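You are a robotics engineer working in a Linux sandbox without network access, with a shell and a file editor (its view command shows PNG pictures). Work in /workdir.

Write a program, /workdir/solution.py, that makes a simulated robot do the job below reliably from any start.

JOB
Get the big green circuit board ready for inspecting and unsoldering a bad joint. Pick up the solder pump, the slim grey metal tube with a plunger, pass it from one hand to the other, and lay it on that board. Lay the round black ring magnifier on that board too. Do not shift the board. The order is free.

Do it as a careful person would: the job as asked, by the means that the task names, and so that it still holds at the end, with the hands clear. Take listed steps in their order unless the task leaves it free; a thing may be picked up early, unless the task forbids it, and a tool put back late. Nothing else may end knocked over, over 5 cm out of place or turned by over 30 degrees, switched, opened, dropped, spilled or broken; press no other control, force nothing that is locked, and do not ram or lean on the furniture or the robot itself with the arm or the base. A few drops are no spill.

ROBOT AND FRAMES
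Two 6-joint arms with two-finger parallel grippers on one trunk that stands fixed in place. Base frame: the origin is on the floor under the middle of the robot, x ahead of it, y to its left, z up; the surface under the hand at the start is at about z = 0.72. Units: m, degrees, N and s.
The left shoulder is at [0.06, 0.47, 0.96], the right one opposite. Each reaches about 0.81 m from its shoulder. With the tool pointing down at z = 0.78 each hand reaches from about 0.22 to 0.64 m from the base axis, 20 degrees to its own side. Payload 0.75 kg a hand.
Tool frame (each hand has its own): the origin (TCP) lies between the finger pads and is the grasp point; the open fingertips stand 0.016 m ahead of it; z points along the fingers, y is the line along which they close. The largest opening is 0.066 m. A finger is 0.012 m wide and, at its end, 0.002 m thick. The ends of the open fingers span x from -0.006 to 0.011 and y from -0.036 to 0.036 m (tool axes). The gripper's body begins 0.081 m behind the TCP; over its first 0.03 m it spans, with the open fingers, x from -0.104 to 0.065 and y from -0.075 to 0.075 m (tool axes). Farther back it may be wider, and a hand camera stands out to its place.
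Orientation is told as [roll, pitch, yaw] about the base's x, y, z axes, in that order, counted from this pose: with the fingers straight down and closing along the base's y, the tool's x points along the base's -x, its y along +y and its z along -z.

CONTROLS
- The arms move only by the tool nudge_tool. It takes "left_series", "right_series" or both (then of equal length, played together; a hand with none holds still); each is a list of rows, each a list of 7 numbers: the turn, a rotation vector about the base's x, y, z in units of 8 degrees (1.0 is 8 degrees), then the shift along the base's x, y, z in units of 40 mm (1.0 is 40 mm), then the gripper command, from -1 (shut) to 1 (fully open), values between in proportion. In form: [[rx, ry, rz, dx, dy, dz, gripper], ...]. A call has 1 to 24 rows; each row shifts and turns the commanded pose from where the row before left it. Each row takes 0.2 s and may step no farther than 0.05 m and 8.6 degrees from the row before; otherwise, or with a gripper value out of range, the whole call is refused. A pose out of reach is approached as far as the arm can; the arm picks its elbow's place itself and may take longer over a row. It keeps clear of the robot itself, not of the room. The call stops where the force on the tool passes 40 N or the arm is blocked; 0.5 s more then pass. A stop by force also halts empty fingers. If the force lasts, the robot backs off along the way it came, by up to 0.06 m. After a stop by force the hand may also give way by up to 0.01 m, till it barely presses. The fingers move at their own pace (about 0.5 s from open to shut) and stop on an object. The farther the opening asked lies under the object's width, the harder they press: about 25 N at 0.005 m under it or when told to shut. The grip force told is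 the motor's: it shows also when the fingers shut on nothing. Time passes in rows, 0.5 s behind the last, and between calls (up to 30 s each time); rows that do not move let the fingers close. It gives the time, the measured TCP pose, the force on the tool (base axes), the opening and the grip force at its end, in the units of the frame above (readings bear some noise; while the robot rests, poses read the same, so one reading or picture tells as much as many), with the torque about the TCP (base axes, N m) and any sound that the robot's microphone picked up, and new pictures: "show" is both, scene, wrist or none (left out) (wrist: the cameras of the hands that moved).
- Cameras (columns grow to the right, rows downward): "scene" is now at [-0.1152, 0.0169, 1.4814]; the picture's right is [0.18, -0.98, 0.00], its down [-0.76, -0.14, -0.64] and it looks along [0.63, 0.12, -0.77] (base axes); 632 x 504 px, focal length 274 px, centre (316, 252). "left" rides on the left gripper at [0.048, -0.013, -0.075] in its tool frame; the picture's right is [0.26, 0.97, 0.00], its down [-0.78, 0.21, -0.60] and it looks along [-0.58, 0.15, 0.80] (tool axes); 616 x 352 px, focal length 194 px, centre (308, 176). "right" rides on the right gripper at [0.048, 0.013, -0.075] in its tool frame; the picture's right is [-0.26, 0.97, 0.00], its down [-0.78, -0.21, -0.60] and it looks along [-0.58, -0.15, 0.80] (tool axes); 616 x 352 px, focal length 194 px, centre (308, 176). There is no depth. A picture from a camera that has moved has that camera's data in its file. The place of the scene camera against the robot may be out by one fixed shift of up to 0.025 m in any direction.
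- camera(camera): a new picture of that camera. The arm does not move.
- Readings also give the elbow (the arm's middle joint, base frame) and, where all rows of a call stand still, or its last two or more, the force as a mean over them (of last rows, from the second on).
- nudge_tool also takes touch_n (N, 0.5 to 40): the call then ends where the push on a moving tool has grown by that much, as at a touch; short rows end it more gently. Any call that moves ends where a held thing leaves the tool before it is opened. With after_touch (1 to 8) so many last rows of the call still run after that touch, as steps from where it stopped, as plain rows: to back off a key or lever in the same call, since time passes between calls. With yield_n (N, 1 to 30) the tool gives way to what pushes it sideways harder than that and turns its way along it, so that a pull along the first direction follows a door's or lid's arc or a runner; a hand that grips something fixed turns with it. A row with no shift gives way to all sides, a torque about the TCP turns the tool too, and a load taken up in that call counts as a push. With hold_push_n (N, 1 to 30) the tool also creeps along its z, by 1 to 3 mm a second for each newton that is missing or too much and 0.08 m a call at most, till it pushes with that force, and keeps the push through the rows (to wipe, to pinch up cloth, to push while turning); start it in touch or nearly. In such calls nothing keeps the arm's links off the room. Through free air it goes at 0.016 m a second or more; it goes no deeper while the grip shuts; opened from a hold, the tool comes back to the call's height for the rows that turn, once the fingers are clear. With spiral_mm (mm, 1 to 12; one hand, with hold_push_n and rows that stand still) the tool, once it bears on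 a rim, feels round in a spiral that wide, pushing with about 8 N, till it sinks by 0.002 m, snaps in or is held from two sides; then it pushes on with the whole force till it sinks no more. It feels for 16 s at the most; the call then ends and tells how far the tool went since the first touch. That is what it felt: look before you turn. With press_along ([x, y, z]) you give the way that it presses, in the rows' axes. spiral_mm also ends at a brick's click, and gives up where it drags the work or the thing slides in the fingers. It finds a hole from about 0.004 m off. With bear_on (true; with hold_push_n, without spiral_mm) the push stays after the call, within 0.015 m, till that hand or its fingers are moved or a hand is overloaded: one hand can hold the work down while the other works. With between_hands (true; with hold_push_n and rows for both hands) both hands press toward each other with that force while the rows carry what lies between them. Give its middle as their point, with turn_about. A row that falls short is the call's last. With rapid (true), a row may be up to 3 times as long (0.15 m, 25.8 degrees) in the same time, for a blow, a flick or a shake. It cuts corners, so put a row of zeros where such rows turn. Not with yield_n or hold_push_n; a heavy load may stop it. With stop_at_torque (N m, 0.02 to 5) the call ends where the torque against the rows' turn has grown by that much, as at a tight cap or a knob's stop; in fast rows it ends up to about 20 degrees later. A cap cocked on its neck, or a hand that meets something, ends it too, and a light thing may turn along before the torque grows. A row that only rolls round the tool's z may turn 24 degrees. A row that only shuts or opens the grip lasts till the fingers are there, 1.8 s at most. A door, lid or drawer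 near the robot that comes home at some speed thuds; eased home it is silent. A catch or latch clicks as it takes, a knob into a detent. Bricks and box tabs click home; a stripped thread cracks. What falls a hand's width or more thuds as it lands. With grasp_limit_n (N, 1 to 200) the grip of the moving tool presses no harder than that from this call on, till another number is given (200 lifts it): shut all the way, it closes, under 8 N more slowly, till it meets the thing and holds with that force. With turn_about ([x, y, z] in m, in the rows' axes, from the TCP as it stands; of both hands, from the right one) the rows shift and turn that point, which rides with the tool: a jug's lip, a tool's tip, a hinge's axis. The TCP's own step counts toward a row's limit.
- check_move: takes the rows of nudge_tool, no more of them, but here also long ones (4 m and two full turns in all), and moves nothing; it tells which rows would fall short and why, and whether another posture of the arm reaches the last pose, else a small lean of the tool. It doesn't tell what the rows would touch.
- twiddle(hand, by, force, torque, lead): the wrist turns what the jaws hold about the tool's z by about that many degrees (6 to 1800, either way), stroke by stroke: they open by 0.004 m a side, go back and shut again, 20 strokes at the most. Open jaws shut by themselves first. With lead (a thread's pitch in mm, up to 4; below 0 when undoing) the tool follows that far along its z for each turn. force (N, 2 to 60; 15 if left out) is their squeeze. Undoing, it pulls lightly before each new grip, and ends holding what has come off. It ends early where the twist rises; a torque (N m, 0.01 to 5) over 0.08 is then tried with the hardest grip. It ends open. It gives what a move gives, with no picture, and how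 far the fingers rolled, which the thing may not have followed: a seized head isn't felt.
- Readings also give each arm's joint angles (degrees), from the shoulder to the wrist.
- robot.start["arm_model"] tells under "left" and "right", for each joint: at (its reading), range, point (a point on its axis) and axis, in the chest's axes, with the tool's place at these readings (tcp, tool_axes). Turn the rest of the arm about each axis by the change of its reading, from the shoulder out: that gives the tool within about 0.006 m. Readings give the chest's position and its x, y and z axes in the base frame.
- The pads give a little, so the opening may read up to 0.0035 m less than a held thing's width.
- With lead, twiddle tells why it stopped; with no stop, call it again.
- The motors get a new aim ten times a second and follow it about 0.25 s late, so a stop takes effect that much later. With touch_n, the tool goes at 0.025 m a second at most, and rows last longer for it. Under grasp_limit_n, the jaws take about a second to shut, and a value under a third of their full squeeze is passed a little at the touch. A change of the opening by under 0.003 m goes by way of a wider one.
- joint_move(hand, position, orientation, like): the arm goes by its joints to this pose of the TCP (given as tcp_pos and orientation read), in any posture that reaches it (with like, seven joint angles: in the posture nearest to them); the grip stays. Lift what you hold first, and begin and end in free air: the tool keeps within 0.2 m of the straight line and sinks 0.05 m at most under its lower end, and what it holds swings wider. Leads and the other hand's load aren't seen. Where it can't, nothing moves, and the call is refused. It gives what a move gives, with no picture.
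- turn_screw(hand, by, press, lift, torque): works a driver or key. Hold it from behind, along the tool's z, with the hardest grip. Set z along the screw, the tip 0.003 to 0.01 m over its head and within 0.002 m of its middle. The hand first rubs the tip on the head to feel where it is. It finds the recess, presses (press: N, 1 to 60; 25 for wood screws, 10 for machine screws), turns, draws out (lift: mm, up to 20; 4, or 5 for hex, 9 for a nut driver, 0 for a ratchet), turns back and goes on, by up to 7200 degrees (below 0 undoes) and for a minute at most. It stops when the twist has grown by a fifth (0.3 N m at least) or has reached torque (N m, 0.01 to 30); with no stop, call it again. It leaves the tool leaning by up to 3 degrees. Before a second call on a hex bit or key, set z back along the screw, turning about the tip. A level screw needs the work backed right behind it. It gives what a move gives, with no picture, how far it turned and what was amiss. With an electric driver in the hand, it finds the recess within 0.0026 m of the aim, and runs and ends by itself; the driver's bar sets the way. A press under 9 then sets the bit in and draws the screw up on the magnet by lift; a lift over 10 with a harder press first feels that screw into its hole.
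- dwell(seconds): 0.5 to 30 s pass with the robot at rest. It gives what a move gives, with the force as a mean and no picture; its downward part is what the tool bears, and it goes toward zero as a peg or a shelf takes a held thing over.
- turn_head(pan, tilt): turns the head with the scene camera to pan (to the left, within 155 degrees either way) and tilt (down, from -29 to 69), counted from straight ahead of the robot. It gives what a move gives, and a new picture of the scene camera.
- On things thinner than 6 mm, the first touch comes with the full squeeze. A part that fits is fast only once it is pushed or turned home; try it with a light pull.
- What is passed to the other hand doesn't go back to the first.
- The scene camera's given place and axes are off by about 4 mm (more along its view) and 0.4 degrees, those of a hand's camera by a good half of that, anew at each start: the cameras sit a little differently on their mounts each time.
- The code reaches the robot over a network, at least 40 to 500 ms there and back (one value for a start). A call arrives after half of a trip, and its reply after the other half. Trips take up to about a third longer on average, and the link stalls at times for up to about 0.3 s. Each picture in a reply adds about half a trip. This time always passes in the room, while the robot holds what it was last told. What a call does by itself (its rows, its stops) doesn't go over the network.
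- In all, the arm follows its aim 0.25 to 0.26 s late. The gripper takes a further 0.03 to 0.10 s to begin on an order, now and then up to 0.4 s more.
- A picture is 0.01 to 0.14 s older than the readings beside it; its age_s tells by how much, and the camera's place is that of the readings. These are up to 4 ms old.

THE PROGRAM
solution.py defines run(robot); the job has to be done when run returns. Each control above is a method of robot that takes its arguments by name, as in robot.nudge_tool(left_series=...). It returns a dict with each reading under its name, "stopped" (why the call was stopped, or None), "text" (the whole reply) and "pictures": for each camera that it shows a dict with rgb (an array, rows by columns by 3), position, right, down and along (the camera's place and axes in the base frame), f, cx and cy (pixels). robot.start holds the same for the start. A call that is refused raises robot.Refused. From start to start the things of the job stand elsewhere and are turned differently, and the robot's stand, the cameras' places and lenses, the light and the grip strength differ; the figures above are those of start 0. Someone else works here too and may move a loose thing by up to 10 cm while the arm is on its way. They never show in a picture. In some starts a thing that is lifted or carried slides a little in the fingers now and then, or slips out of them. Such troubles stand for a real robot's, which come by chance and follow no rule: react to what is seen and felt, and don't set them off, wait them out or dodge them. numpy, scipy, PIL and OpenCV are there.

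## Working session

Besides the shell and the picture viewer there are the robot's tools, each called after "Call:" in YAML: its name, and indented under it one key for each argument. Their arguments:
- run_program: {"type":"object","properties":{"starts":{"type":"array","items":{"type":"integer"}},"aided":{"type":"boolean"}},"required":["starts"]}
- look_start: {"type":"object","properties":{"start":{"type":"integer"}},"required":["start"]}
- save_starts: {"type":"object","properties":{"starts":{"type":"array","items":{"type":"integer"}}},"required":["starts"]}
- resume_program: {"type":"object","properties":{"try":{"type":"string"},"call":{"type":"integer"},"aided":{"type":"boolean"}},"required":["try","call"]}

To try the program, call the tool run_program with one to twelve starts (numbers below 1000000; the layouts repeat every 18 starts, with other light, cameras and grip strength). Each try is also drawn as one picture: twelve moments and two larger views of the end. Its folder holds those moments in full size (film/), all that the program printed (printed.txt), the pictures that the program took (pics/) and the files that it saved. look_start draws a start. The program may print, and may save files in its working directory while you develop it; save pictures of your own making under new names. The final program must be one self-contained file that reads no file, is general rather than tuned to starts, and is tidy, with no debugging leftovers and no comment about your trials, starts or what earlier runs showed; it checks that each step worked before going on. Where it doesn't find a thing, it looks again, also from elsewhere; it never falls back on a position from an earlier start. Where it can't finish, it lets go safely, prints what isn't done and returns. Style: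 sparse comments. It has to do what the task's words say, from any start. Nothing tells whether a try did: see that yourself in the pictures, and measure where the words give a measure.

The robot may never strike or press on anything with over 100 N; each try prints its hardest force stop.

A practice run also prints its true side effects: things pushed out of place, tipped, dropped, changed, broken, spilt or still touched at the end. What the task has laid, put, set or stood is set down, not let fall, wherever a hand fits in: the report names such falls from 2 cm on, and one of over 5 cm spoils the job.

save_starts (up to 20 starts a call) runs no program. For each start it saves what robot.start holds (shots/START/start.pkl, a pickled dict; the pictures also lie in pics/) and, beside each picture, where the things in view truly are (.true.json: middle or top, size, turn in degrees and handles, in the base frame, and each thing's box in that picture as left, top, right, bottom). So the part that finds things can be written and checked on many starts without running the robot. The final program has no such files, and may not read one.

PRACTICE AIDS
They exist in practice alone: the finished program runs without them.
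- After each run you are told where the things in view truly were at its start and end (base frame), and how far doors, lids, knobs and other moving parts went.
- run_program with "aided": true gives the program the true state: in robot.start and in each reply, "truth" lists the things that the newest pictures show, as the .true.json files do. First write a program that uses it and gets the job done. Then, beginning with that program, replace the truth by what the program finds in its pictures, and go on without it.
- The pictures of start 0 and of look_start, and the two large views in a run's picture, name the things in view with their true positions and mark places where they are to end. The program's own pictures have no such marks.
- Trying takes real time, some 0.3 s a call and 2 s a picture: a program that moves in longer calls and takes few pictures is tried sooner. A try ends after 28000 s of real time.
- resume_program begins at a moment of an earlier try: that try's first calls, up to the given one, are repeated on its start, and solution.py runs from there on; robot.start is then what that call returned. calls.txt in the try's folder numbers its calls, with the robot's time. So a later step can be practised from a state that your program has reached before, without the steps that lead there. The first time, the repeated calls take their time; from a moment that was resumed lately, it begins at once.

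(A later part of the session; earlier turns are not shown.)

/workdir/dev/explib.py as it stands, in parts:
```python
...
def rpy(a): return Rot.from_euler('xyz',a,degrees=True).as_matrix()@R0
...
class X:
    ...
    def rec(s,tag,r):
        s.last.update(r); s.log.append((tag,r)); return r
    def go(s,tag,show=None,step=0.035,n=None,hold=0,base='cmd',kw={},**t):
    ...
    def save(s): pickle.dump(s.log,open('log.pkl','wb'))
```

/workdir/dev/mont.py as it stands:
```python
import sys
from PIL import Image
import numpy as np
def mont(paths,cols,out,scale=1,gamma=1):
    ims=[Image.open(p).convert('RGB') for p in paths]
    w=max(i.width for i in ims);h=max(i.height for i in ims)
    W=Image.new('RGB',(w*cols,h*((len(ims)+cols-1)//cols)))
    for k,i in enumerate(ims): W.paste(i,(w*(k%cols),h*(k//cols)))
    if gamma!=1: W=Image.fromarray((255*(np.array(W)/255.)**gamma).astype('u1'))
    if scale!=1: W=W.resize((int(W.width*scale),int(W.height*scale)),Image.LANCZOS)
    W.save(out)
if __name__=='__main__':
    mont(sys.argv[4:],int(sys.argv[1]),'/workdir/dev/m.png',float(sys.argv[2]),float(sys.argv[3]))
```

View /workdir/dev/m.png

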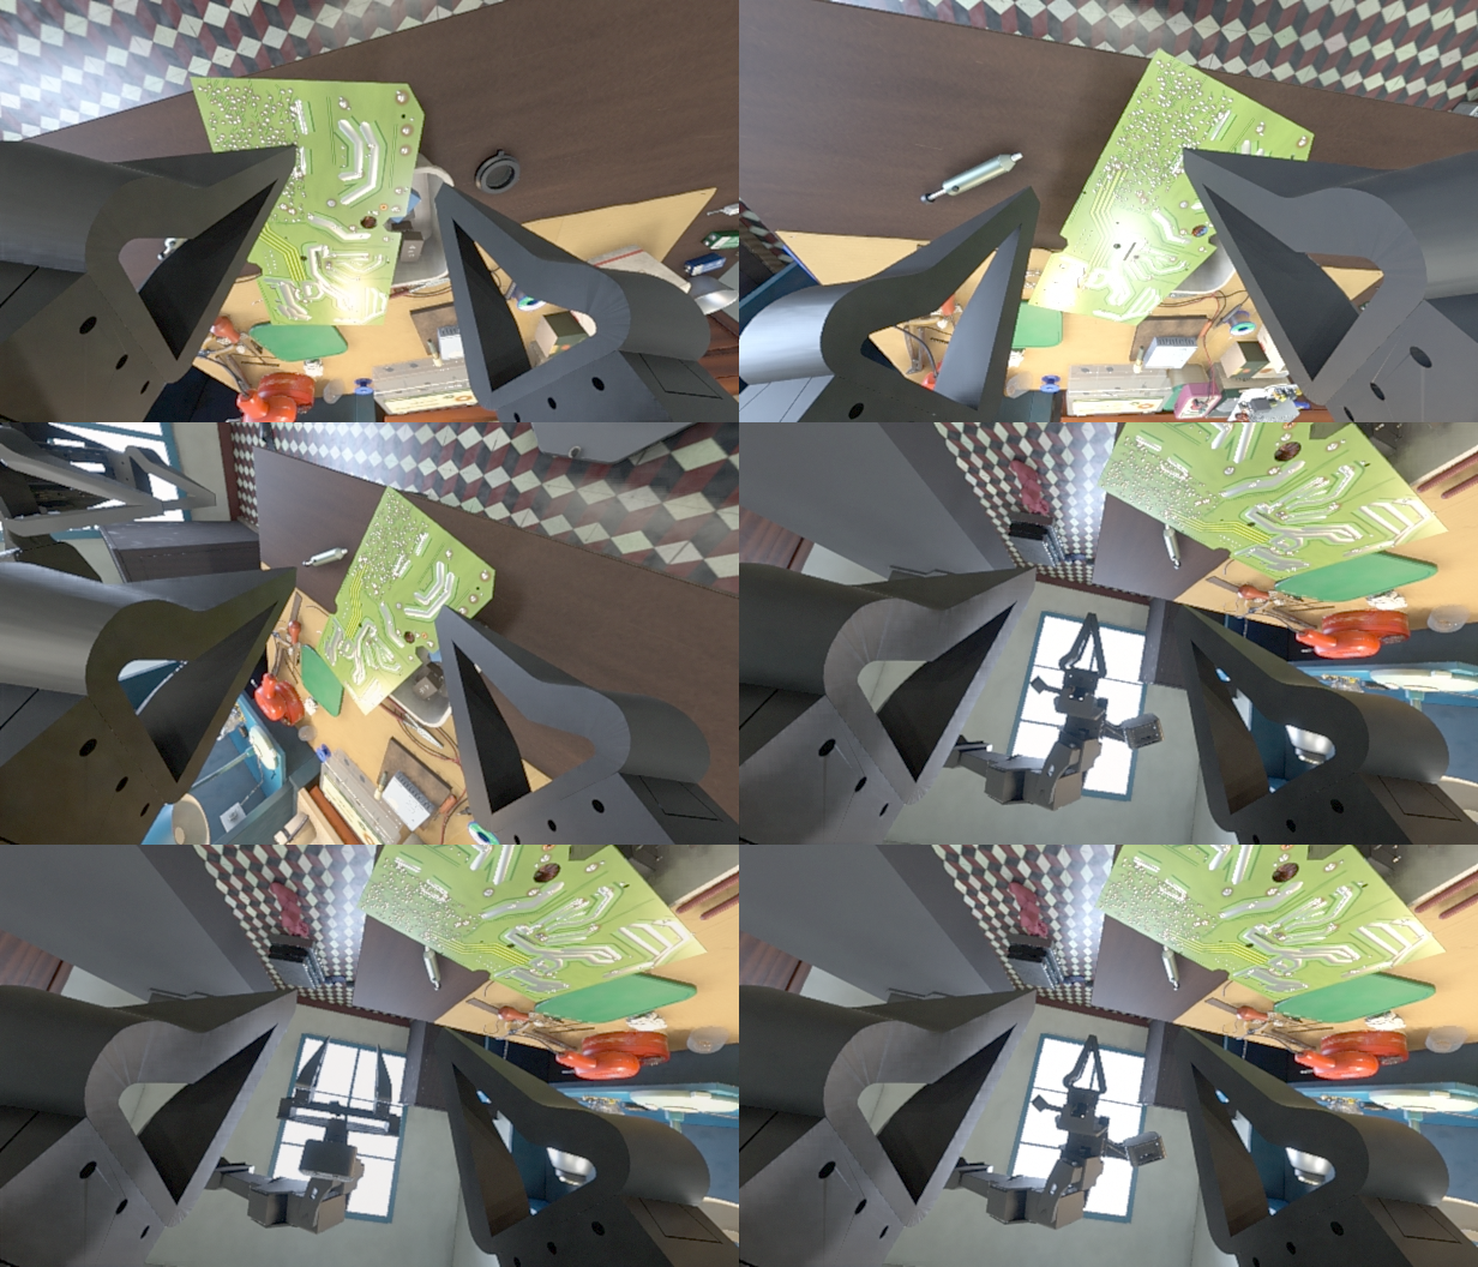

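```bash
cd /workdir; cat dev/explib.py > solution.py; cat >> solution.py <<'E'
def run(robot):
    x=X(robot)
    try:
        D=rpy([0,0,0])
        L=([0.40,0.0,1.03],rpy([0,-45,-90]))
        x.go('a',left=([0.40,0.12,1.03],L[1]),right=([0.40,-0.16,0.97],D))
        x.go('b',show='wrist',left=L,right=([0.40,-0.12,1.0],D))
        x.go('b',show='wrist',left=L,right=([0.40,-0.12,1.0],rpy([0,0,-90])))
        x.grip['right']=-0.4
        x.go('b',show='wrist',left=L,right=([0.40,-0.12,1.0],rpy([0,0,-90])),hold=3)
        x.grip['right']=1
        x.go('a',left=([0.40,0.15,1.0],rpy([0,0,-30])),right=([0.40,-0.3,0.95],D))
        # touch the table with open fingers
        x.go('t',left=([0.42,0.30,0.80],rpy([0,0,-25])),right=([0.42,-0.42,0.80],D))
        x.go('t',show='wrist',left=([0.42,0.30,0.755],rpy([0,0,-25])),right=([0.42,-0.42,0.755],D))
        for i in range(12):
            x.go('t',left=(x.cmd['left'][0]-[0,0,0.003],x.cmd['left'][1]),right=(x.cmd['right'][0]-[0,0,0.003],D))
        x.go('t',show='wrist',left=x.cmd['left'],right=x.cmd['right'])
        x.go('t',left=([0.42,0.30,0.80],rpy([0,0,-25])),right=([0.42,-0.42,0.80],D))
        x.go('t',left=([0.42,0.30,0.77],rpy([0,0,-25])),right=([0.42,-0.42,0.77],D))
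        r=x.go('touch',n=10,left=([0.42,0.30,0.72],rpy([0,0,-25])),kw=dict(touch_n=3))
        print(r['text'][:700])
        r=x.go('zero',left=x.cmd['left'])
        r=x.go('touch',n=10,right=([0.42,-0.42,0.72],D),kw=dict(touch_n=1.5))
        r=x.go('zero',right=x.cmd['right'])
        r=x.go('up',left=(x.cmd['left'][0]+[0,0,0.05],x.cmd['left'][1]),right=(x.cmd['right'][0]+[0,0,0.05],D))
        r=robot.check_move(left_series=[[0,0,0,5,-10,0,1]])
        print(r)
    finally:
        x.save()
E
```

```text
(no output)
```

Call:
run_program:
  starts: [4]
  aided: true

```text
start 4: the program ran to its end; ended at 34 s after 28 calls; force stops 0; side effects: none; picture: runs/003_start4/film.png
truly, at the start (base frame, m): solder pump middle [0.51, -0.215, 0.73], turned -112.0 degrees; green circuit board middle [0.503, -0.067, 0.785], turned -106.0 degrees; ring magnifier middle [0.548, 0.157, 0.728], turned -5.0 degrees; blue film capacitor middle [0.49, 0.031, 0.752], turned -49.0 degrees; black eight microfarad capacitor middle [0.479, 0.025, 0.733], turned -89.0 degrees; open parts tub middle [0.52, 0.0, 0.755], turned -90.0 degrees; black point-three microfarad capacitor middle [0.521, 0.031, 0.732], turned -87.0 degrees; brown four microfarad capacitor middle [0.57, 0.036, 0.755], turned -17.0 degrees; brown five microfarad capacitor middle [0.567, 0.027, 0.734], turned -9.0 degrees; black wire offcut middle [0.623, -0.214, 0.726]; hand coil of solder middle [0.679, -0.231, 0.728], turned -78.0 degrees
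truly, at the end (base frame, m): solder pump middle [0.51, -0.215, 0.73], turned -112.0 degrees; green circuit board middle [0.503, -0.067, 0.785], turned -106.0 degrees; ring magnifier middle [0.548, 0.157, 0.728], turned -5.0 degrees; blue film capacitor middle [0.49, 0.031, 0.752], turned -49.0 degrees; black wire offcut middle [0.623, -0.214, 0.726]; rusty flat file middle [0.715, -0.394, 0.726], turned 164.0 degrees; brown four microfarad capacitor middle [0.57, 0.036, 0.755], turned -17.0 degrees; brown five microfarad capacitor middle [0.567, 0.027, 0.734], turned -9.0 degrees; open parts tub middle [0.52, 0.0, 0.755], turned -90.0 degrees; red screwdriver middle [0.813, -0.368, 0.736], turned -6.0 degrees; forty-seven ohm resistor middle [0.65, 0.543, 0.725], turned -82.0 degrees; black test probe middle [0.777, 0.209, 0.731], turned -10.0 degrees; grey wire offcut middle [0.766, -0.501, 0.725]; terminal strip middle [0.777, -0.381, 0.73], turned -85.0 degrees; solder wire spool middle [0.81, 0.248, 0.738], turned -80.0 degrees; two-part wire box middle [0.785, 0.377, 0.765], turned -73.0 degrees
truly, parts that move: long-nose pliers handle turns from 0 (shut) to 32 (open) degrees: -0 at the start, -0 to -0 on the way, -0 at the end
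'truth': [{'name': 'solder pump', 'centre': [0.51, -0.215, 0.73], 'size': [0.107, 0.019, 0.02], 'yaw': -112.0, 'tilt': 0, 'foot_top_z': [0.72, 0.74]}, {'name': 'green circuit board', 'centre': [0.503, -0.067, 0.785], 'size': [0.18, 0.35, 0.032], 'yaw': -106.0, 'tilt': 3, 'foot_top_z': [0.762, 0.807]}, {'name': 'ring magnifier', 'centre': [0.548, 0.157, 0.728], 'size': [0.055, 0.06, 0.016], 'yaw': -5.0, 'tilt': 0, 'foot_top_z': [0.72, 0.736]}, {'name': 'blue film capacitor', 'centre': [0.49, 0.031, 0.752], 'size': [0.044, 0.036, 0.018], 'yaw': -49.0, 'tilt': 0, 'foot_top_z': [0.743, 0.761]}, {'name': 'black wire offcut', 'centre': [0.623, -0.214, 0.726], 'corners': [[0.691, -0.14, 0.726], [0.634, -0.141, 0.726], [0.618, -0.313, 0.726], [0.63, -0.333, 0.726]], 'top_z': 0.726}, {'name': 'rusty flat file', 'centre': [0.715, -0.394, 0.726], 'size': [0.218, 0.028, 0.004], 'yaw': 164.0, 'tilt': 0, 'foot_top_z': [0.724, 0.728]}, {'name': 'brown four microfarad capacitor', 'centre': [0.57, 0.036, 0.755], 'size': [0.042, 0.028, 0.02], 'yaw': -17.0, 'tilt': 0, 'foot_top_z': [0.745, 0.765]}, {'name': 'brown five microfarad capacitor', 'centre': [0.567, 0.027, 0.734], 'size': [0.044, 0.03, 0.022], 'yaw': -9.0, 'tilt': 0, 'foot_top_z': [0.723, 0.745]}, {'name': 'open parts tub', 'centre': [0.52, 0.0, 0.755], 'size': [0.176, 0.177, 0.07], 'yaw': -90.0, 'tilt': 0, 'foot_top_z': [0.72, 0.789]}, {'name': 'red screwdriver', 'centre': [0.813, -0.368, 0.736], 'size': [0.25, 0.032, 0.034], 'yaw': -6.0, 'tilt': 3, 'foot_top_z': [0.713, 0.759]}, {'name': 'forty-seven ohm resistor', 'centre': [0.65, 0.543, 0.725], 'size': [0.092, 0.01, 0.011], 'yaw': -82.0, 'tilt': 0, 'foot_top_z': [0.719, 0.73]}, {'name': 'black test probe', 'centre': [0.777, 0.209, 0.731], 'size': [0.11, 0.013, 0.014], 'yaw':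 -10.0, 'tilt': 0, 'foot_top_z': [0.724, 0.738]}, {'name': 'grey wire offcut', 'centre': [0.766, -0.501, 0.725], 'corners': [[0.799, -0.53, 0.725], [0.742, -0.435, 0.725], [0.742, -0.435, 0.725], [0.773, -0.543, 0.725]], 'top_z': 0.725}, {'name': 'terminal strip', 'centre': [0.777, -0.381, 0.73], 'size': [0.065, 0.022, 0.006], 'yaw': -85.0, 'tilt': 5, 'foot_top_z': [0.724, 0.736]}, {'name': 'solder wire spool', 'centre': [0.81, 0.248, 0.738], 'size': [0.056, 0.11, 0.028], 'yaw': -80.0, 'tilt': 0, 'foot_top_z': [0.724, 0.752]}, {'name': 'two-part wire box', 'centre': [0.785, 0.377, 0.765], 'size': [0.113, 0.146, 0.082], 'yaw': -73.0, 'tilt': 0, 'foot_top_z': [0.724, 0.806]}], 'pictures': {}}
```

```bash
cd /workdir/runs/003_start4; cut -c1-400 printed.txt | sed -n '5,200p' | grep -v '^right_\|^left_' | cut -c1-330; ls pics | grep left.png; python3 - <<'E'
import pickle,numpy as np,cv2,sys
sys.path.insert(0,'/workdir/dev')
from explib import *
from PIL import Image
log=pickle.load(open('log.pkl','rb'))
out=[]
for k,(tag,r) in enumerate([l for l in log if l[0]=='b']):
    p=r['pictures']['left']; P0=np.array(r['right_tcp_pos']); R=rpy(r['right_orientation'])
    res=0.0004
    a=np.arange(-0.12,0.12,res); b=np.arange(-0.2,0.04,res)
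    A,B=np.meshgrid(a,b)
    loc=np.stack([A,np.full_like(A,0.035),B],-1) if k==0 else np.stack([np.zeros_like(A),A,B],-1)
    P=P0+loc@R.T-p['position']
    d=P@p['along']; u=P@p['right']/d*p['f']+p['cx']; v=P@p['down']/d*p['f']+p['cy']
    o=cv2.remap(p['rgb'],(u-.5).astype('f4'),(v-.5).astype('f4'),cv2.INTER_CUBIC)
    o=(255*(o/255.)**0.55).astype('u1')
    for t in np.arange(-0.12,0.121,0.02):
        i=int(round((t+0.12)/res)); cv2.line(o,(i,0),(i,600),(255,0,0) if abs(t)<1e-6 else (0,160,160),1)
    for t in np.arange(-0.2,0.041,0.02):
        i=int(round((t+0.2)/res)); cv2.line(o,(0,i),(600,i),(255,0,0) if abs(t)<1e-6 else (0,160,160),1)
    out.append(o[:600,:600])
Image.fromarray(np.hstack(out)).save('/workdir/dev/m.png')
E
```

```text
b left t 7.9 cmd [0.4  0.   1.03] err mm [-0.4  2.   0.1] deg [-0.   1.3 -0.9] F [-10.2, 10.4, -1.4] w 0.0657 0.1 None
b right t 7.9 cmd [ 0.4  -0.12  1.  ] err mm [ 0.4 -0.6  2. ] deg [-1.4 -0.1  0.5] F [-13.6, -14.2, -6.0] w 0.0662 0.0 None
b left t 9.7 cmd [0.4  0.   1.03] err mm [-0.2  1.8  0.3] deg [-0.1  1.3 -1. ] F [-8.7, 9.3, -2.3] w 0.0657 0.0 None
b right t 9.7 cmd [ 0.4  -0.12  1.  ] err mm [ 0.8 -0.4  2. ] deg [-1.4 -0.2  0. ] F [1.4, -0.2, 3.1] w 0.0203 0.0 None
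a left t 12.8 cmd [0.4  0.15 1.  ] err mm [-1.9 -0.7  4.4] deg [-0.9  0.3 -0.2] F [-13.3, 12.8, -6.1] w 0.0657 0.1 None
a right t 12.8 cmd [ 0.4  -0.3   0.95] err mm [ 0.   1.4 -4.6] deg [-0.3  0.9 -0.1] F [14.1, 6.9, 0.5] w 0.066 0.1 None
t left t 14.9 cmd [0.42 0.3  0.8 ] err mm [-0.4 -0.6  9.5] deg [-1.1 -0.2 -0.3] F [1.5, -1.6, 6.1] w 0.0657 0.1 None
t right t 14.9 cmd [ 0.42 -0.42  0.8 ] err mm [0.3 2.1 8.9] deg [ 0.6 -0.7  0.1] F [2.4, 0.7, 6.0] w 0.066 0.0 None
t left t 15.9 cmd [0.42  0.3   0.755] err mm [-0.5 -0.1  9. ] deg [-1.1 -0.  -0.3] F [1.5, -1.8, 5.8] w 0.0657 0.1 None
t right t 15.9 cmd [ 0.42  -0.42   0.755] err mm [-0.7  1.   8.6] deg [ 0.6 -0.6  0.1] F [2.1, 1.3, 4.7] w 0.066 0.0 None
t left t 16.8 cmd [0.42  0.3   0.752] err mm [-0.2  0.2  9. ] deg [-1.2 -0.1 -0.3] F [1.9, -2.1, 5.7] w 0.0657 0.0 None
t right t 16.8 cmd [ 0.42  -0.42   0.752] err mm [-1.   0.4  7.4] deg [ 0.6 -0.6  0.1] F [0.4, 0.4, 5.2] w 0.066 0.1 None
t left t 17.5 cmd [0.42  0.3   0.749] err mm [-0.3  0.2  8.7] deg [-1.2 -0.1 -0.3] F [0.7, -1.2, 5.8] w 0.0657 0.1 None
t right t 17.5 cmd [ 0.42  -0.42   0.749] err mm [-1.   0.6  7.5] deg [ 0.6 -0.5  0.1] F [-2.1, 0.7, 5.2] w 0.066 0.1 None
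t left t 18.3 cmd [0.42  0.3   0.746] err mm [-0.6  0.3  8.2] deg [-1.1 -0.  -0.3] F [2.0, -1.8, 5.8] w 0.0657 0.0 None
t right t 18.3 cmd [ 0.42  -0.42   0.746] err mm [-1.4  0.4  6.7] deg [ 0.6 -0.5  0.1] F [-1.3, 0.7, 5.5] w 0.066 0.1 None
t left t 19.1 cmd [0.42  0.3   0.743] err mm [-0.9  0.6  8.8] deg [-1.1 -0.  -0.3] F [1.1, -0.7, 4.9] w 0.0657 0.1 None
t right t 19.1 cmd [ 0.42  -0.42   0.743] err mm [-1.4  0.3  7.6] deg [ 0.6 -0.6  0. ] F [-1.0, 1.1, 5.3] w 0.066 0.1 None
t left t 19.9 cmd [0.42 0.3  0.74] err mm [-1.   0.8  8.8] deg [-1.1  0.1 -0.2] F [-0.5, -0.5, 5.3] w 0.0657 0.2 None
t right t 19.9 cmd [ 0.42 -0.42  0.74] err mm [-1.4  0.5  7. ] deg [ 0.6 -0.6  0. ] F [-0.2, 0.3, 4.7] w 0.066 0.1 None
t left t 20.6 cmd [0.42  0.3   0.737] err mm [-1.4  1.1  7.4] deg [-1.1  0.1 -0.2] F [-3.0, 0.7, 6.4] w 0.0657 0.0 None
t right t 20.6 cmd [ 0.42  -0.42   0.737] err mm [-1.9  0.3  6.4] deg [ 0.6 -0.5  0. ] F [-2.1, 0.1, 5.2] w 0.066 0.0 None
t left t 21.4 cmd [0.42  0.3   0.734] err mm [-1.7  1.   7.7] deg [-1.1  0.1 -0.2] F [-1.4, -0.1, 5.5] w 0.0657 0.1 None
t right t 21.4 cmd [ 0.42  -0.42   0.734] err mm [-2.4  0.3  6.6] deg [ 0.6 -0.4  0. ] F [-2.3, -0.1, 5.5] w 0.066 0.0 None
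t left t 22.2 cmd [0.42  0.3   0.731] err mm [-1.7  1.2  7.9] deg [-1.1  0.1 -0.2] F [-0.3, -0.8, 5.5] w 0.0657 0.0 None
t right t 22.2 cmd [ 0.42  -0.42   0.731] err mm [-3.2  0.2  6.3] deg [ 0.6 -0.2  0. ] F [-6.8, -0.1, 6.0] w 0.066 0.1 None
t left t 22.9 cmd [0.42  0.3   0.728] err mm [-1.9  1.5  9.2] deg [-1.   0.2 -0.2] F [-3.4, 1.7, 9.5] w 0.0657 0.1 None
t right t 22.9 cmd [ 0.42  -0.42   0.728] err mm [-2.6  0.2  8.5] deg [ 0.6 -0.4  0.4] F [-5.2, -0.1, 12.1] w 0.0659 0.0 None
t left t 23.7 cmd [0.42  0.3   0.725] err mm [-1.7  1.5 12. ] deg [-1.1  0.1 -0.1] F [-7.6, 3.5, 14.8] w 0.0657 0.0 None
t right t 23.7 cmd [ 0.42  -0.42   0.725] err mm [-2.3  0.3 11.4] deg [ 0.7 -0.5  0.5] F [-10.3, -1.1, 19.0] w 0.0658 0.0 None
t left t 24.5 cmd [0.42  0.3   0.722] err mm [-1.3  1.5 14.8] deg [-1.1 -0.   0.3] F [-8.0, 4.4, 22.7] w 0.0657 0.1 None
t right t 24.5 cmd [ 0.42  -0.42   0.722] err mm [-1.5  0.4 14.1] deg [ 0.7 -0.6  1. ] F [-12.0, -2.3, 27.8] w 0.0657 0.0 None
t left t 25.3 cmd [0.42  0.3   0.719] err mm [-1.   1.5 17.7] deg [-1.2 -0.1  0.5] F [-13.1, 5.9, 28.5] w 0.0656 0.0 None
t right t 25.3 cmd [ 0.42  -0.42   0.719] err mm [-1.2  0.5 17. ] deg [ 0.7 -0.7  1.2] F [-15.8, -3.8, 33.9] w 0.0655 0.0 None
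t left t 26.0 cmd [0.42  0.3   0.719] err mm [-0.9  1.5 17.7] deg [-1.2 -0.1  0.6] F [-13.6, 6.5, 29.1] w 0.0656 0.0 None
t right t 26.0 cmd [ 0.42  -0.42   0.719] err mm [-1.1  0.5 16.9] deg [ 0.7 -0.7  1.3] F [-16.4, -2.6, 34.5] w 0.0655 0.0 None
t left t 27.3 cmd [0.42 0.3  0.8 ] err mm [-8.8  3.7 -9. ] deg [-0.4  2.  -0.3] F [-1.6, 0.4, -8.9] w 0.066 0.1 None
t right t 27.3 cmd [ 0.42 -0.42  0.8 ] err mm [-8.2 -0.3 -7.2] deg [ 0.6  1.2 -0. ] F [-2.2, -0.8, -8.2] w 0.0661 0.0 None
t left t 28.1 cmd [0.42 0.3  0.77] err mm [-1.1  1.   9.6] deg [-1.1  0.1 -0.2] F [0.5, -0.7, 5.9] w 0.066 0.1 None
t right t 28.1 cmd [ 0.42 -0.42  0.77] err mm [-0.7  0.6  8.1] deg [ 0.8 -0.6  0. ] F [0.7, -0.1, 4.4] w 0.0661 0.1 None
touch left t 30.7 cmd [0.42 0.3  0.72] err mm [-1.8  1.7 17.2] deg [-1.   0.2 -0.3] F [-1.4, -1.2, -0.3] w 0.0659 0.0 stopped in row 10 (left hand): the force on the tool changed by as much as was asked; the commanded pose now lies on the row's line, as far along as the tool got
clock: 30.7
left joints allow a turn about the tool's z of: [170.0, -170.0]
chest position: [-0.0001, -0.0003, 0
zero left t 31.5 cmd [0.42 0.3  0.72] err mm [-1.8  1.6 17.2] deg [-1.   0.2 -0.3] F [7.2, -1.5, -1.1] w 0.066 0.0 None
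touch right t 32.5 cmd [ 0.42 -0.42  0.72] err mm [-1.4  0.5 54.2] deg [ 0.7 -0.3  0. ] F [-0.1, -0.1, -2.6] w 0.0661 0.0 stopped in row 2 (right hand): the force on the tool changed by as much as was asked; the commanded pose now lies on the row's line, as far along as the tool got
zero right t 33.3 cmd [ 0.42 -0.42  0.72] err mm [-1.5  0.5 54.3] deg [ 0.7 -0.3  0. ] F [0.4, -0.5, -3.3] w 0.0661 0.1 None
up left t 34.2 cmd [0.42 0.3  0.77] err mm [-4.9  2.9  7.5] deg [-0.6  1.1 -0.4] F [4.0, -1.3, -8.7] w 0.066 0.0 None
up right t 34.2 cmd [ 0.42 -0.42  0.77] err mm [-5.4  0.1 47.6] deg [ 0.7  0.8 -0. ] F [-1.5, 0.2, -9.2] w 0.0661 0.0 None
{'stopped': None, 'text': 'left hand would fall short: row 1 (row 1: joint 2 at its end (1 is at the shoulder); short by 0.206 m and 0.0 degrees; no clear posture reaches the last pose from here)', 'left hand would fall short': 'row 1 (row 1: joint 2 at its end (1 is at the shoulder); short by 0.206 m and 0.0 degrees; no clear p
000_left.png
002_left.png
003_left.png
005_left.png
009_left.png
023_left.png
```

View /workdir/dev/m.png

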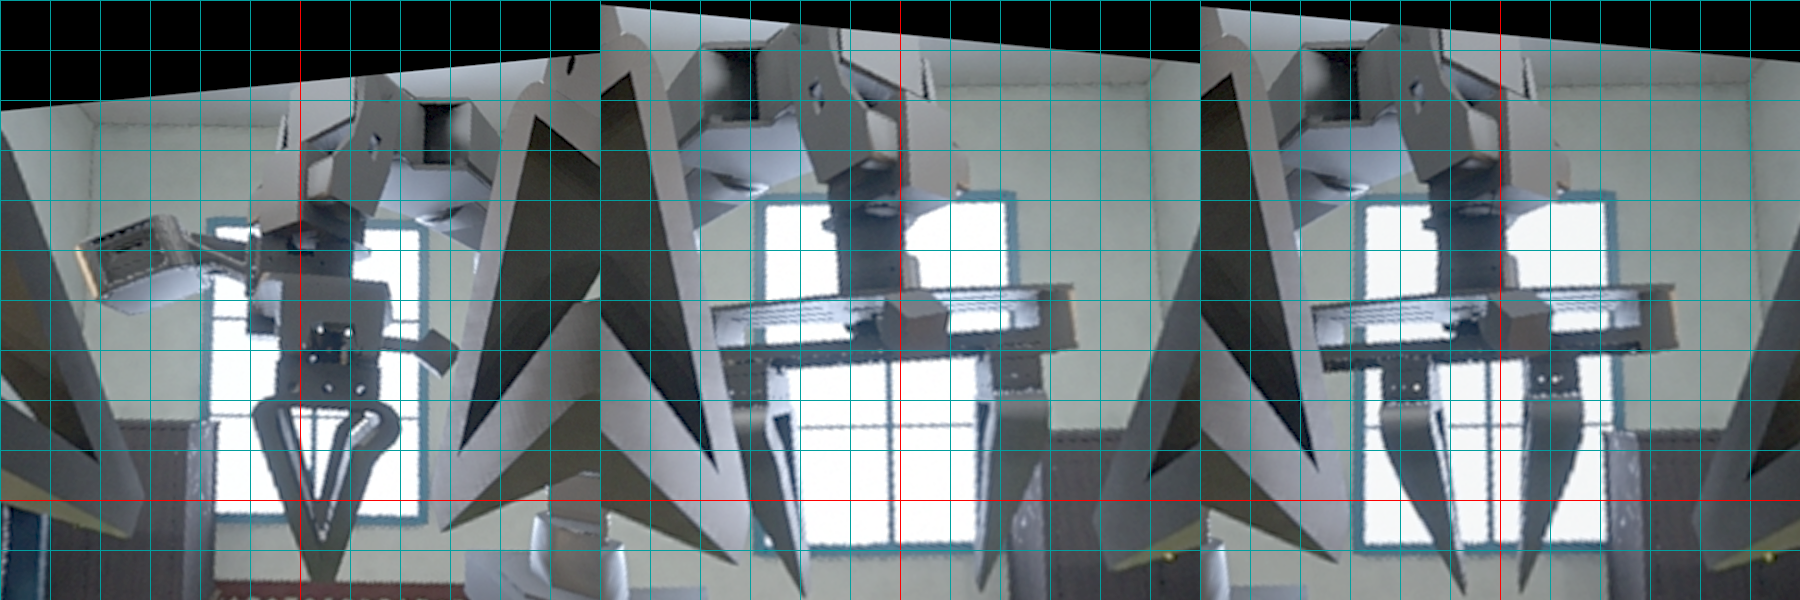

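```bash
cd /workdir
cat > dev/u.py <<'E'
import pickle,json,numpy as np,cv2,sys
from PIL import Image
sys.path.insert(0,'/workdir/dev')
def proj(p,P):
    Q=np.asarray(P)-p['position']; d=Q@p['along']
    return np.stack([Q@p['right']/d*p['f']+p['cx'],Q@p['down']/d*p['f']+p['cy']],-1)
def back(p,uv,z):
    uv=np.asarray(uv,float)
    d=p['along']+(uv[...,:1]-p['cx'])/p['f']*p['right']+(uv[...,1:]-p['cy'])/p['f']*p['down']
    return p['position']+d*((z-p['position'][2])/d[...,2:])
def start(i): return pickle.load(open(f'/workdir/shots/{i}/start.pkl','rb'))
def truth(i,c='scene'): return {t['name']:t for t in json.load(open(f'/workdir/shots/{i}/pics/000_{c}.true.json'))['things']}
def loadpic(path):
    p=json.load(open(path[:-4]+'.json')); p={k:np.array(v) if isinstance(v,list) else v for k,v in p.items()}
    p['rgb']=np.array(Image.open(path).convert('RGB')); return p
E
python3 - <<'E'
import sys; sys.path.insert(0,'/workdir/dev')
from u import *
np.set_printoptions(precision=1,suppress=True)
for i in range(18):
    s=start(i); o=[]
    for c in ('scene','left','right'):
        T=truth(i,c); p=s['pictures'][c]
        for n in ('ring magnifier','solder pump'):
            if n in T and 'box' in T[n] and (c=='scene' or (c=='left')==(n[0]=='r')):
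                b=T[n]['box']; uv=[(b[0]+b[2])/2,(b[1]+b[3])/2]
                o.append(f"{c[0]}:{n[0]} {(back(p,uv,T[n]['centre'][2])-T[n]['centre'])[:2]*1000}")
    print(i,*o)
ims=[]
for f,box in (('006_left',(240,55,370,185)),('005_left',(245,50,355,160)),('005_right',(215,25,395,205)),('006_right',(330,0,520,190))):
    im=Image.open(f'runs/002_start0/pics/{f}.png').convert('RGB').crop(box).resize((700,700),Image.BICUBIC)
    ims.append((255*(np.array(im)/255.)**(0.5 if 'left' in f else 0.8)).astype('u1'))
Image.fromarray(np.vstack([np.hstack(ims[:2]),np.hstack(ims[2:])])).save('dev/m.png')
E
```

```text
0 s:r [ -6.  -19.4] s:s [ -0.3 -15.9] l:r [-13.1  -7.1] r:s [ -0.9 -27.1]
1 s:r [-1.  -8.9] s:s [ 7.9 -8.2] l:r [-6.5 -2.8] r:s [-13.9   6.3]
2 s:r [-19.3  10.8] s:s [-22.9  18.1] l:r [-0.6 -4.2] r:s [-7.   2.7]
3 s:r [-6.5 -5. ] s:s [-1.8 -1.6] l:r [3.8 4. ] r:s [-5.6  1.4]
4 s:r [-35.9  -6. ] s:s [-25.7   1.8] l:r [26.3 19.7] r:s [-13.1   1.5]
5 s:r [  8.3 -13.6] s:s [ 2.2 -5.9] l:r [-15.2 -37.1] r:s [-9.2  6.7]
6 s:r [-17.7  12.2] s:s [-9.6 15. ] l:r [ -0.8 -11. ] r:s [8.8 7. ]
7 s:r [-8.  -8.1] s:s [-10.8  -6.1] l:r [4.5 1.8] r:s [-49.9  16.1]
8 s:r [-15.5 -20.6] s:s [-10.9  -2.8] l:r [-55.8 -18.8]
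9 s:r [6.  1.8] s:s [4.6 4.6] l:r [-1.4  2.7] r:s [-17.3 -12.8]
10 s:r [ 2.3 13.5] s:s [ 6.  18.1] l:r [-14.5   9.1] r:s [4.3 2.8]
11 s:r [-11.  -15.9] s:s [ -8.5 -13.9] l:r [  4.2 -20.4] r:s [ 38.1 -22.2]
12 s:r [-11.2 -28.5] s:s [-12.9 -17.4] l:r [-20.4   8.1] r:s [ -7.9 -11.4]
13 s:r [-17.3 -11.2] s:s [ -6.4 -12.5] l:r [-19.7 -15.3] r:s [-3.8  7.6]
14 s:r [-25.2   2. ] s:s [-26.3  15.2] l:r [-30.1  -2.5] r:s [-16.3  -4.6]
15 s:r [-12.6 -14.5] s:s [-13.4  -7.9] l:r [ 2.6 17.5] r:s [-17.  -12.2]
16 s:r [-22.   -3.5] s:s [-23.6   9.6] l:r [-8.1 33.9] r:s [-26.5   7. ]
17 s:r [-29.8  -5.6] s:s [-34.7  11. ] l:r [-15.    2.6] r:s [-24.4  -1.9]
```

View /workdir/dev/m.png

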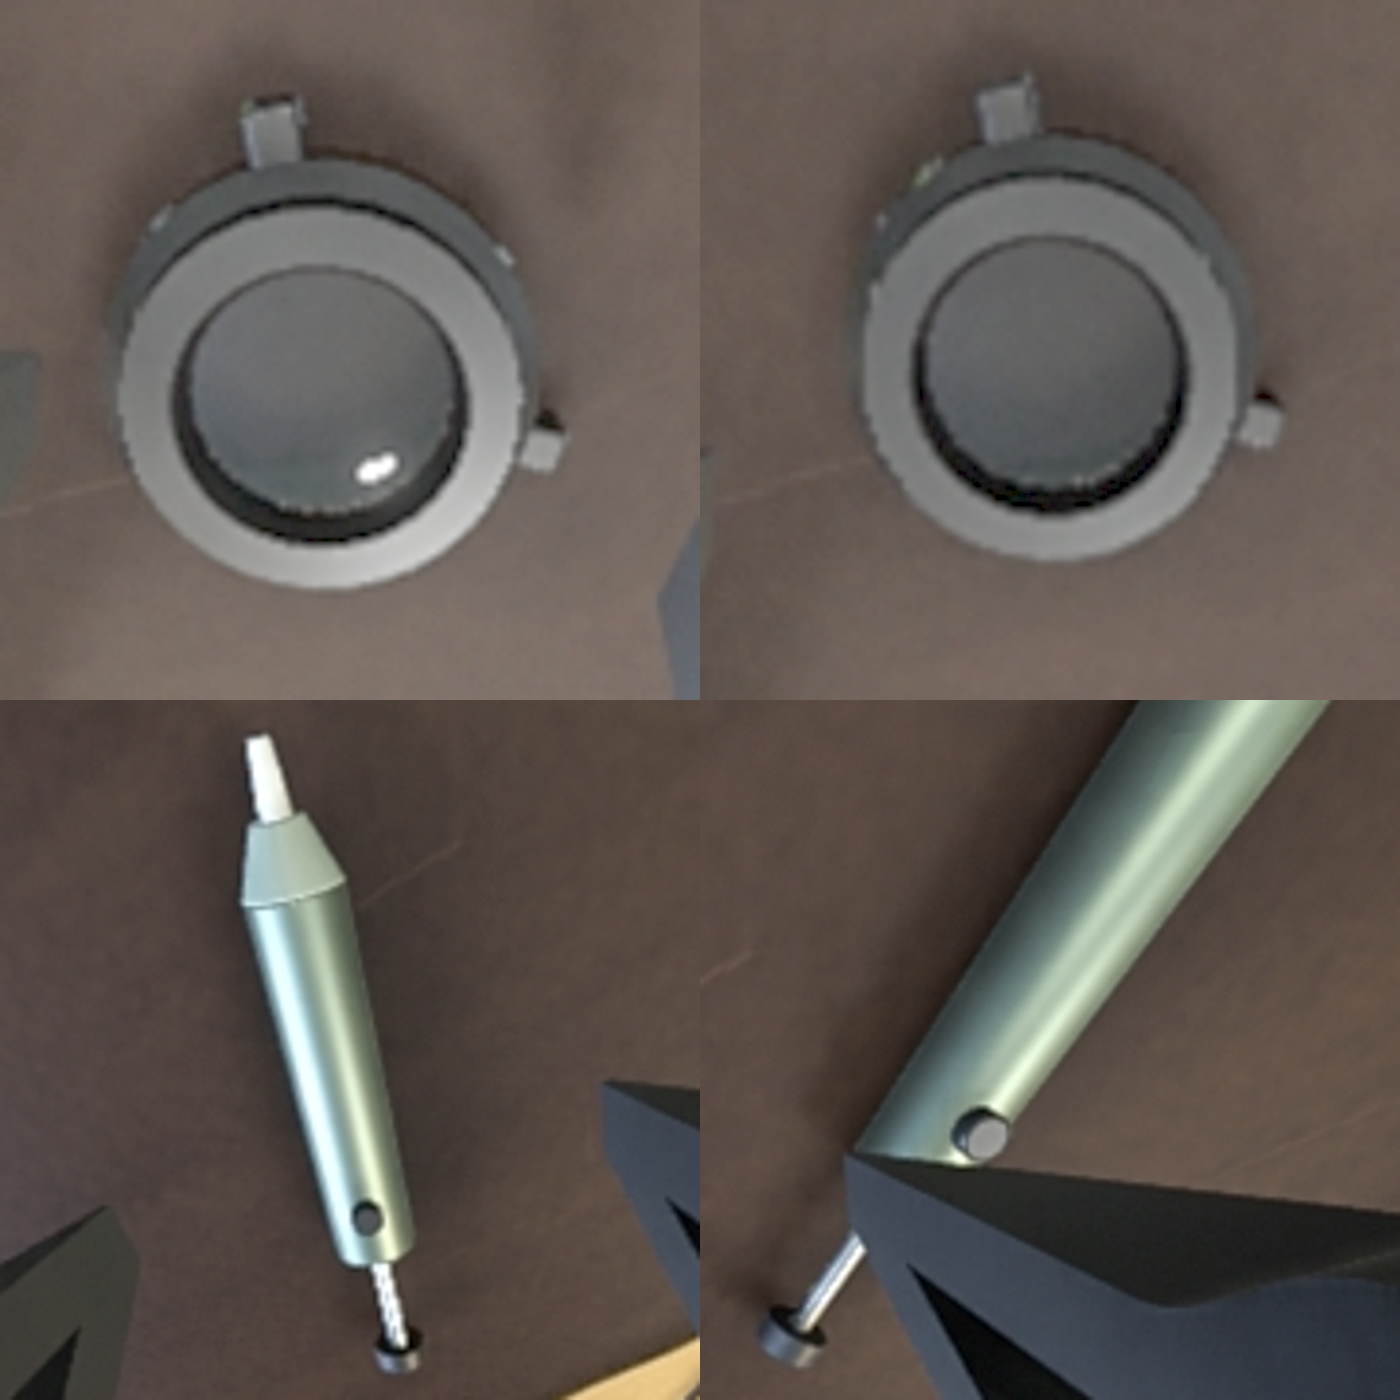

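```bash
cd /workdir; cat > dev/boardsfm.py <<'E'
from u import *
import glob
from scipy.optimize import least_squares
from scipy.spatial.transform import Rotation as Rot
def camR(p): 
    M=np.stack([p['right'],p['down'],p['along']],1); U,_,V=np.linalg.svd(M); return U@V
yaw=np.radians(-16); RB=Rot.from_euler('z',yaw).as_matrix()
res=0.0007
us=np.arange(0.22,-0.22,-res); vs=np.arange(0.14,-0.14,-res)
U,V=np.meshgrid(us,vs,indexing='ij')
def rect(p,c,R=RB):
    P=c+np.stack([U,V,0*U],-1)@R.T
    uv=proj(p,P)-.5
    return cv2.remap(p['rgb'],uv[...,0].astype('f4'),uv[...,1].astype('f4'),cv2.INTER_CUBIC)
if __name__=='__main__':
    ims=[]
    for f in ('017_left','018_right','020_left','021_left'):
        ims.append(rect(loadpic(f'/workdir/runs/002_start0/pics/{f}.png'),np.array([0.553,-0.017,0.801])))
    Image.fromarray(np.hstack(ims)).save('/workdir/dev/m.png')
E
cd dev; python3 boardsfm.py
cd ..; cat dev/explib.py > solution.py; cat >> solution.py <<'E'
def run(robot):
    x=X(robot)
    try:
        x.rec('head',robot.turn_head(pan=0,tilt=45))
        x.go('a',left=([0.30,0.35,1.0],rpy([0,0,-25])),right=([0.30,-0.35,1.0],rpy([0,0,25])),show='scene')
        for p,o in (([0.50,0.03,0.95],[0,10,-20]),([0.50,0.0,0.90],[0,5,-16]),([0.46,0.05,1.05],[0,15,-40]),([0.44,0.0,0.97],[0,0,-100]),([0.44,0.04,0.97],[0,0,60]),([0.36,0.05,0.87],[0,-10,-30]),([0.45,0.2,0.80],[0,0,-60])):
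            x.go('l',show='wrist',left=(p,rpy(o)))
        x.go('a',left=([0.30,0.35,1.0],rpy([0,0,-25])))
        for p,o in (([0.50,-0.1,0.95],[0,10,-10]),([0.52,-0.08,0.90],[0,5,-16]),([0.46,-0.1,1.05],[0,15,30]),([0.46,-0.08,0.97],[0,0,80]),([0.44,-0.3,0.95],[0,0,60]),([0.44,-0.3,0.79],[0,0,60]),([0.44,-0.3,0.77],[0,-20,80])):
            x.go('r',show='wrist',right=(p,rpy(o)))
        x.go('a',right=([0.30,-0.35,1.0],rpy([0,0,25])))
    finally:
        x.save()
E
```

```text
(no output)
```

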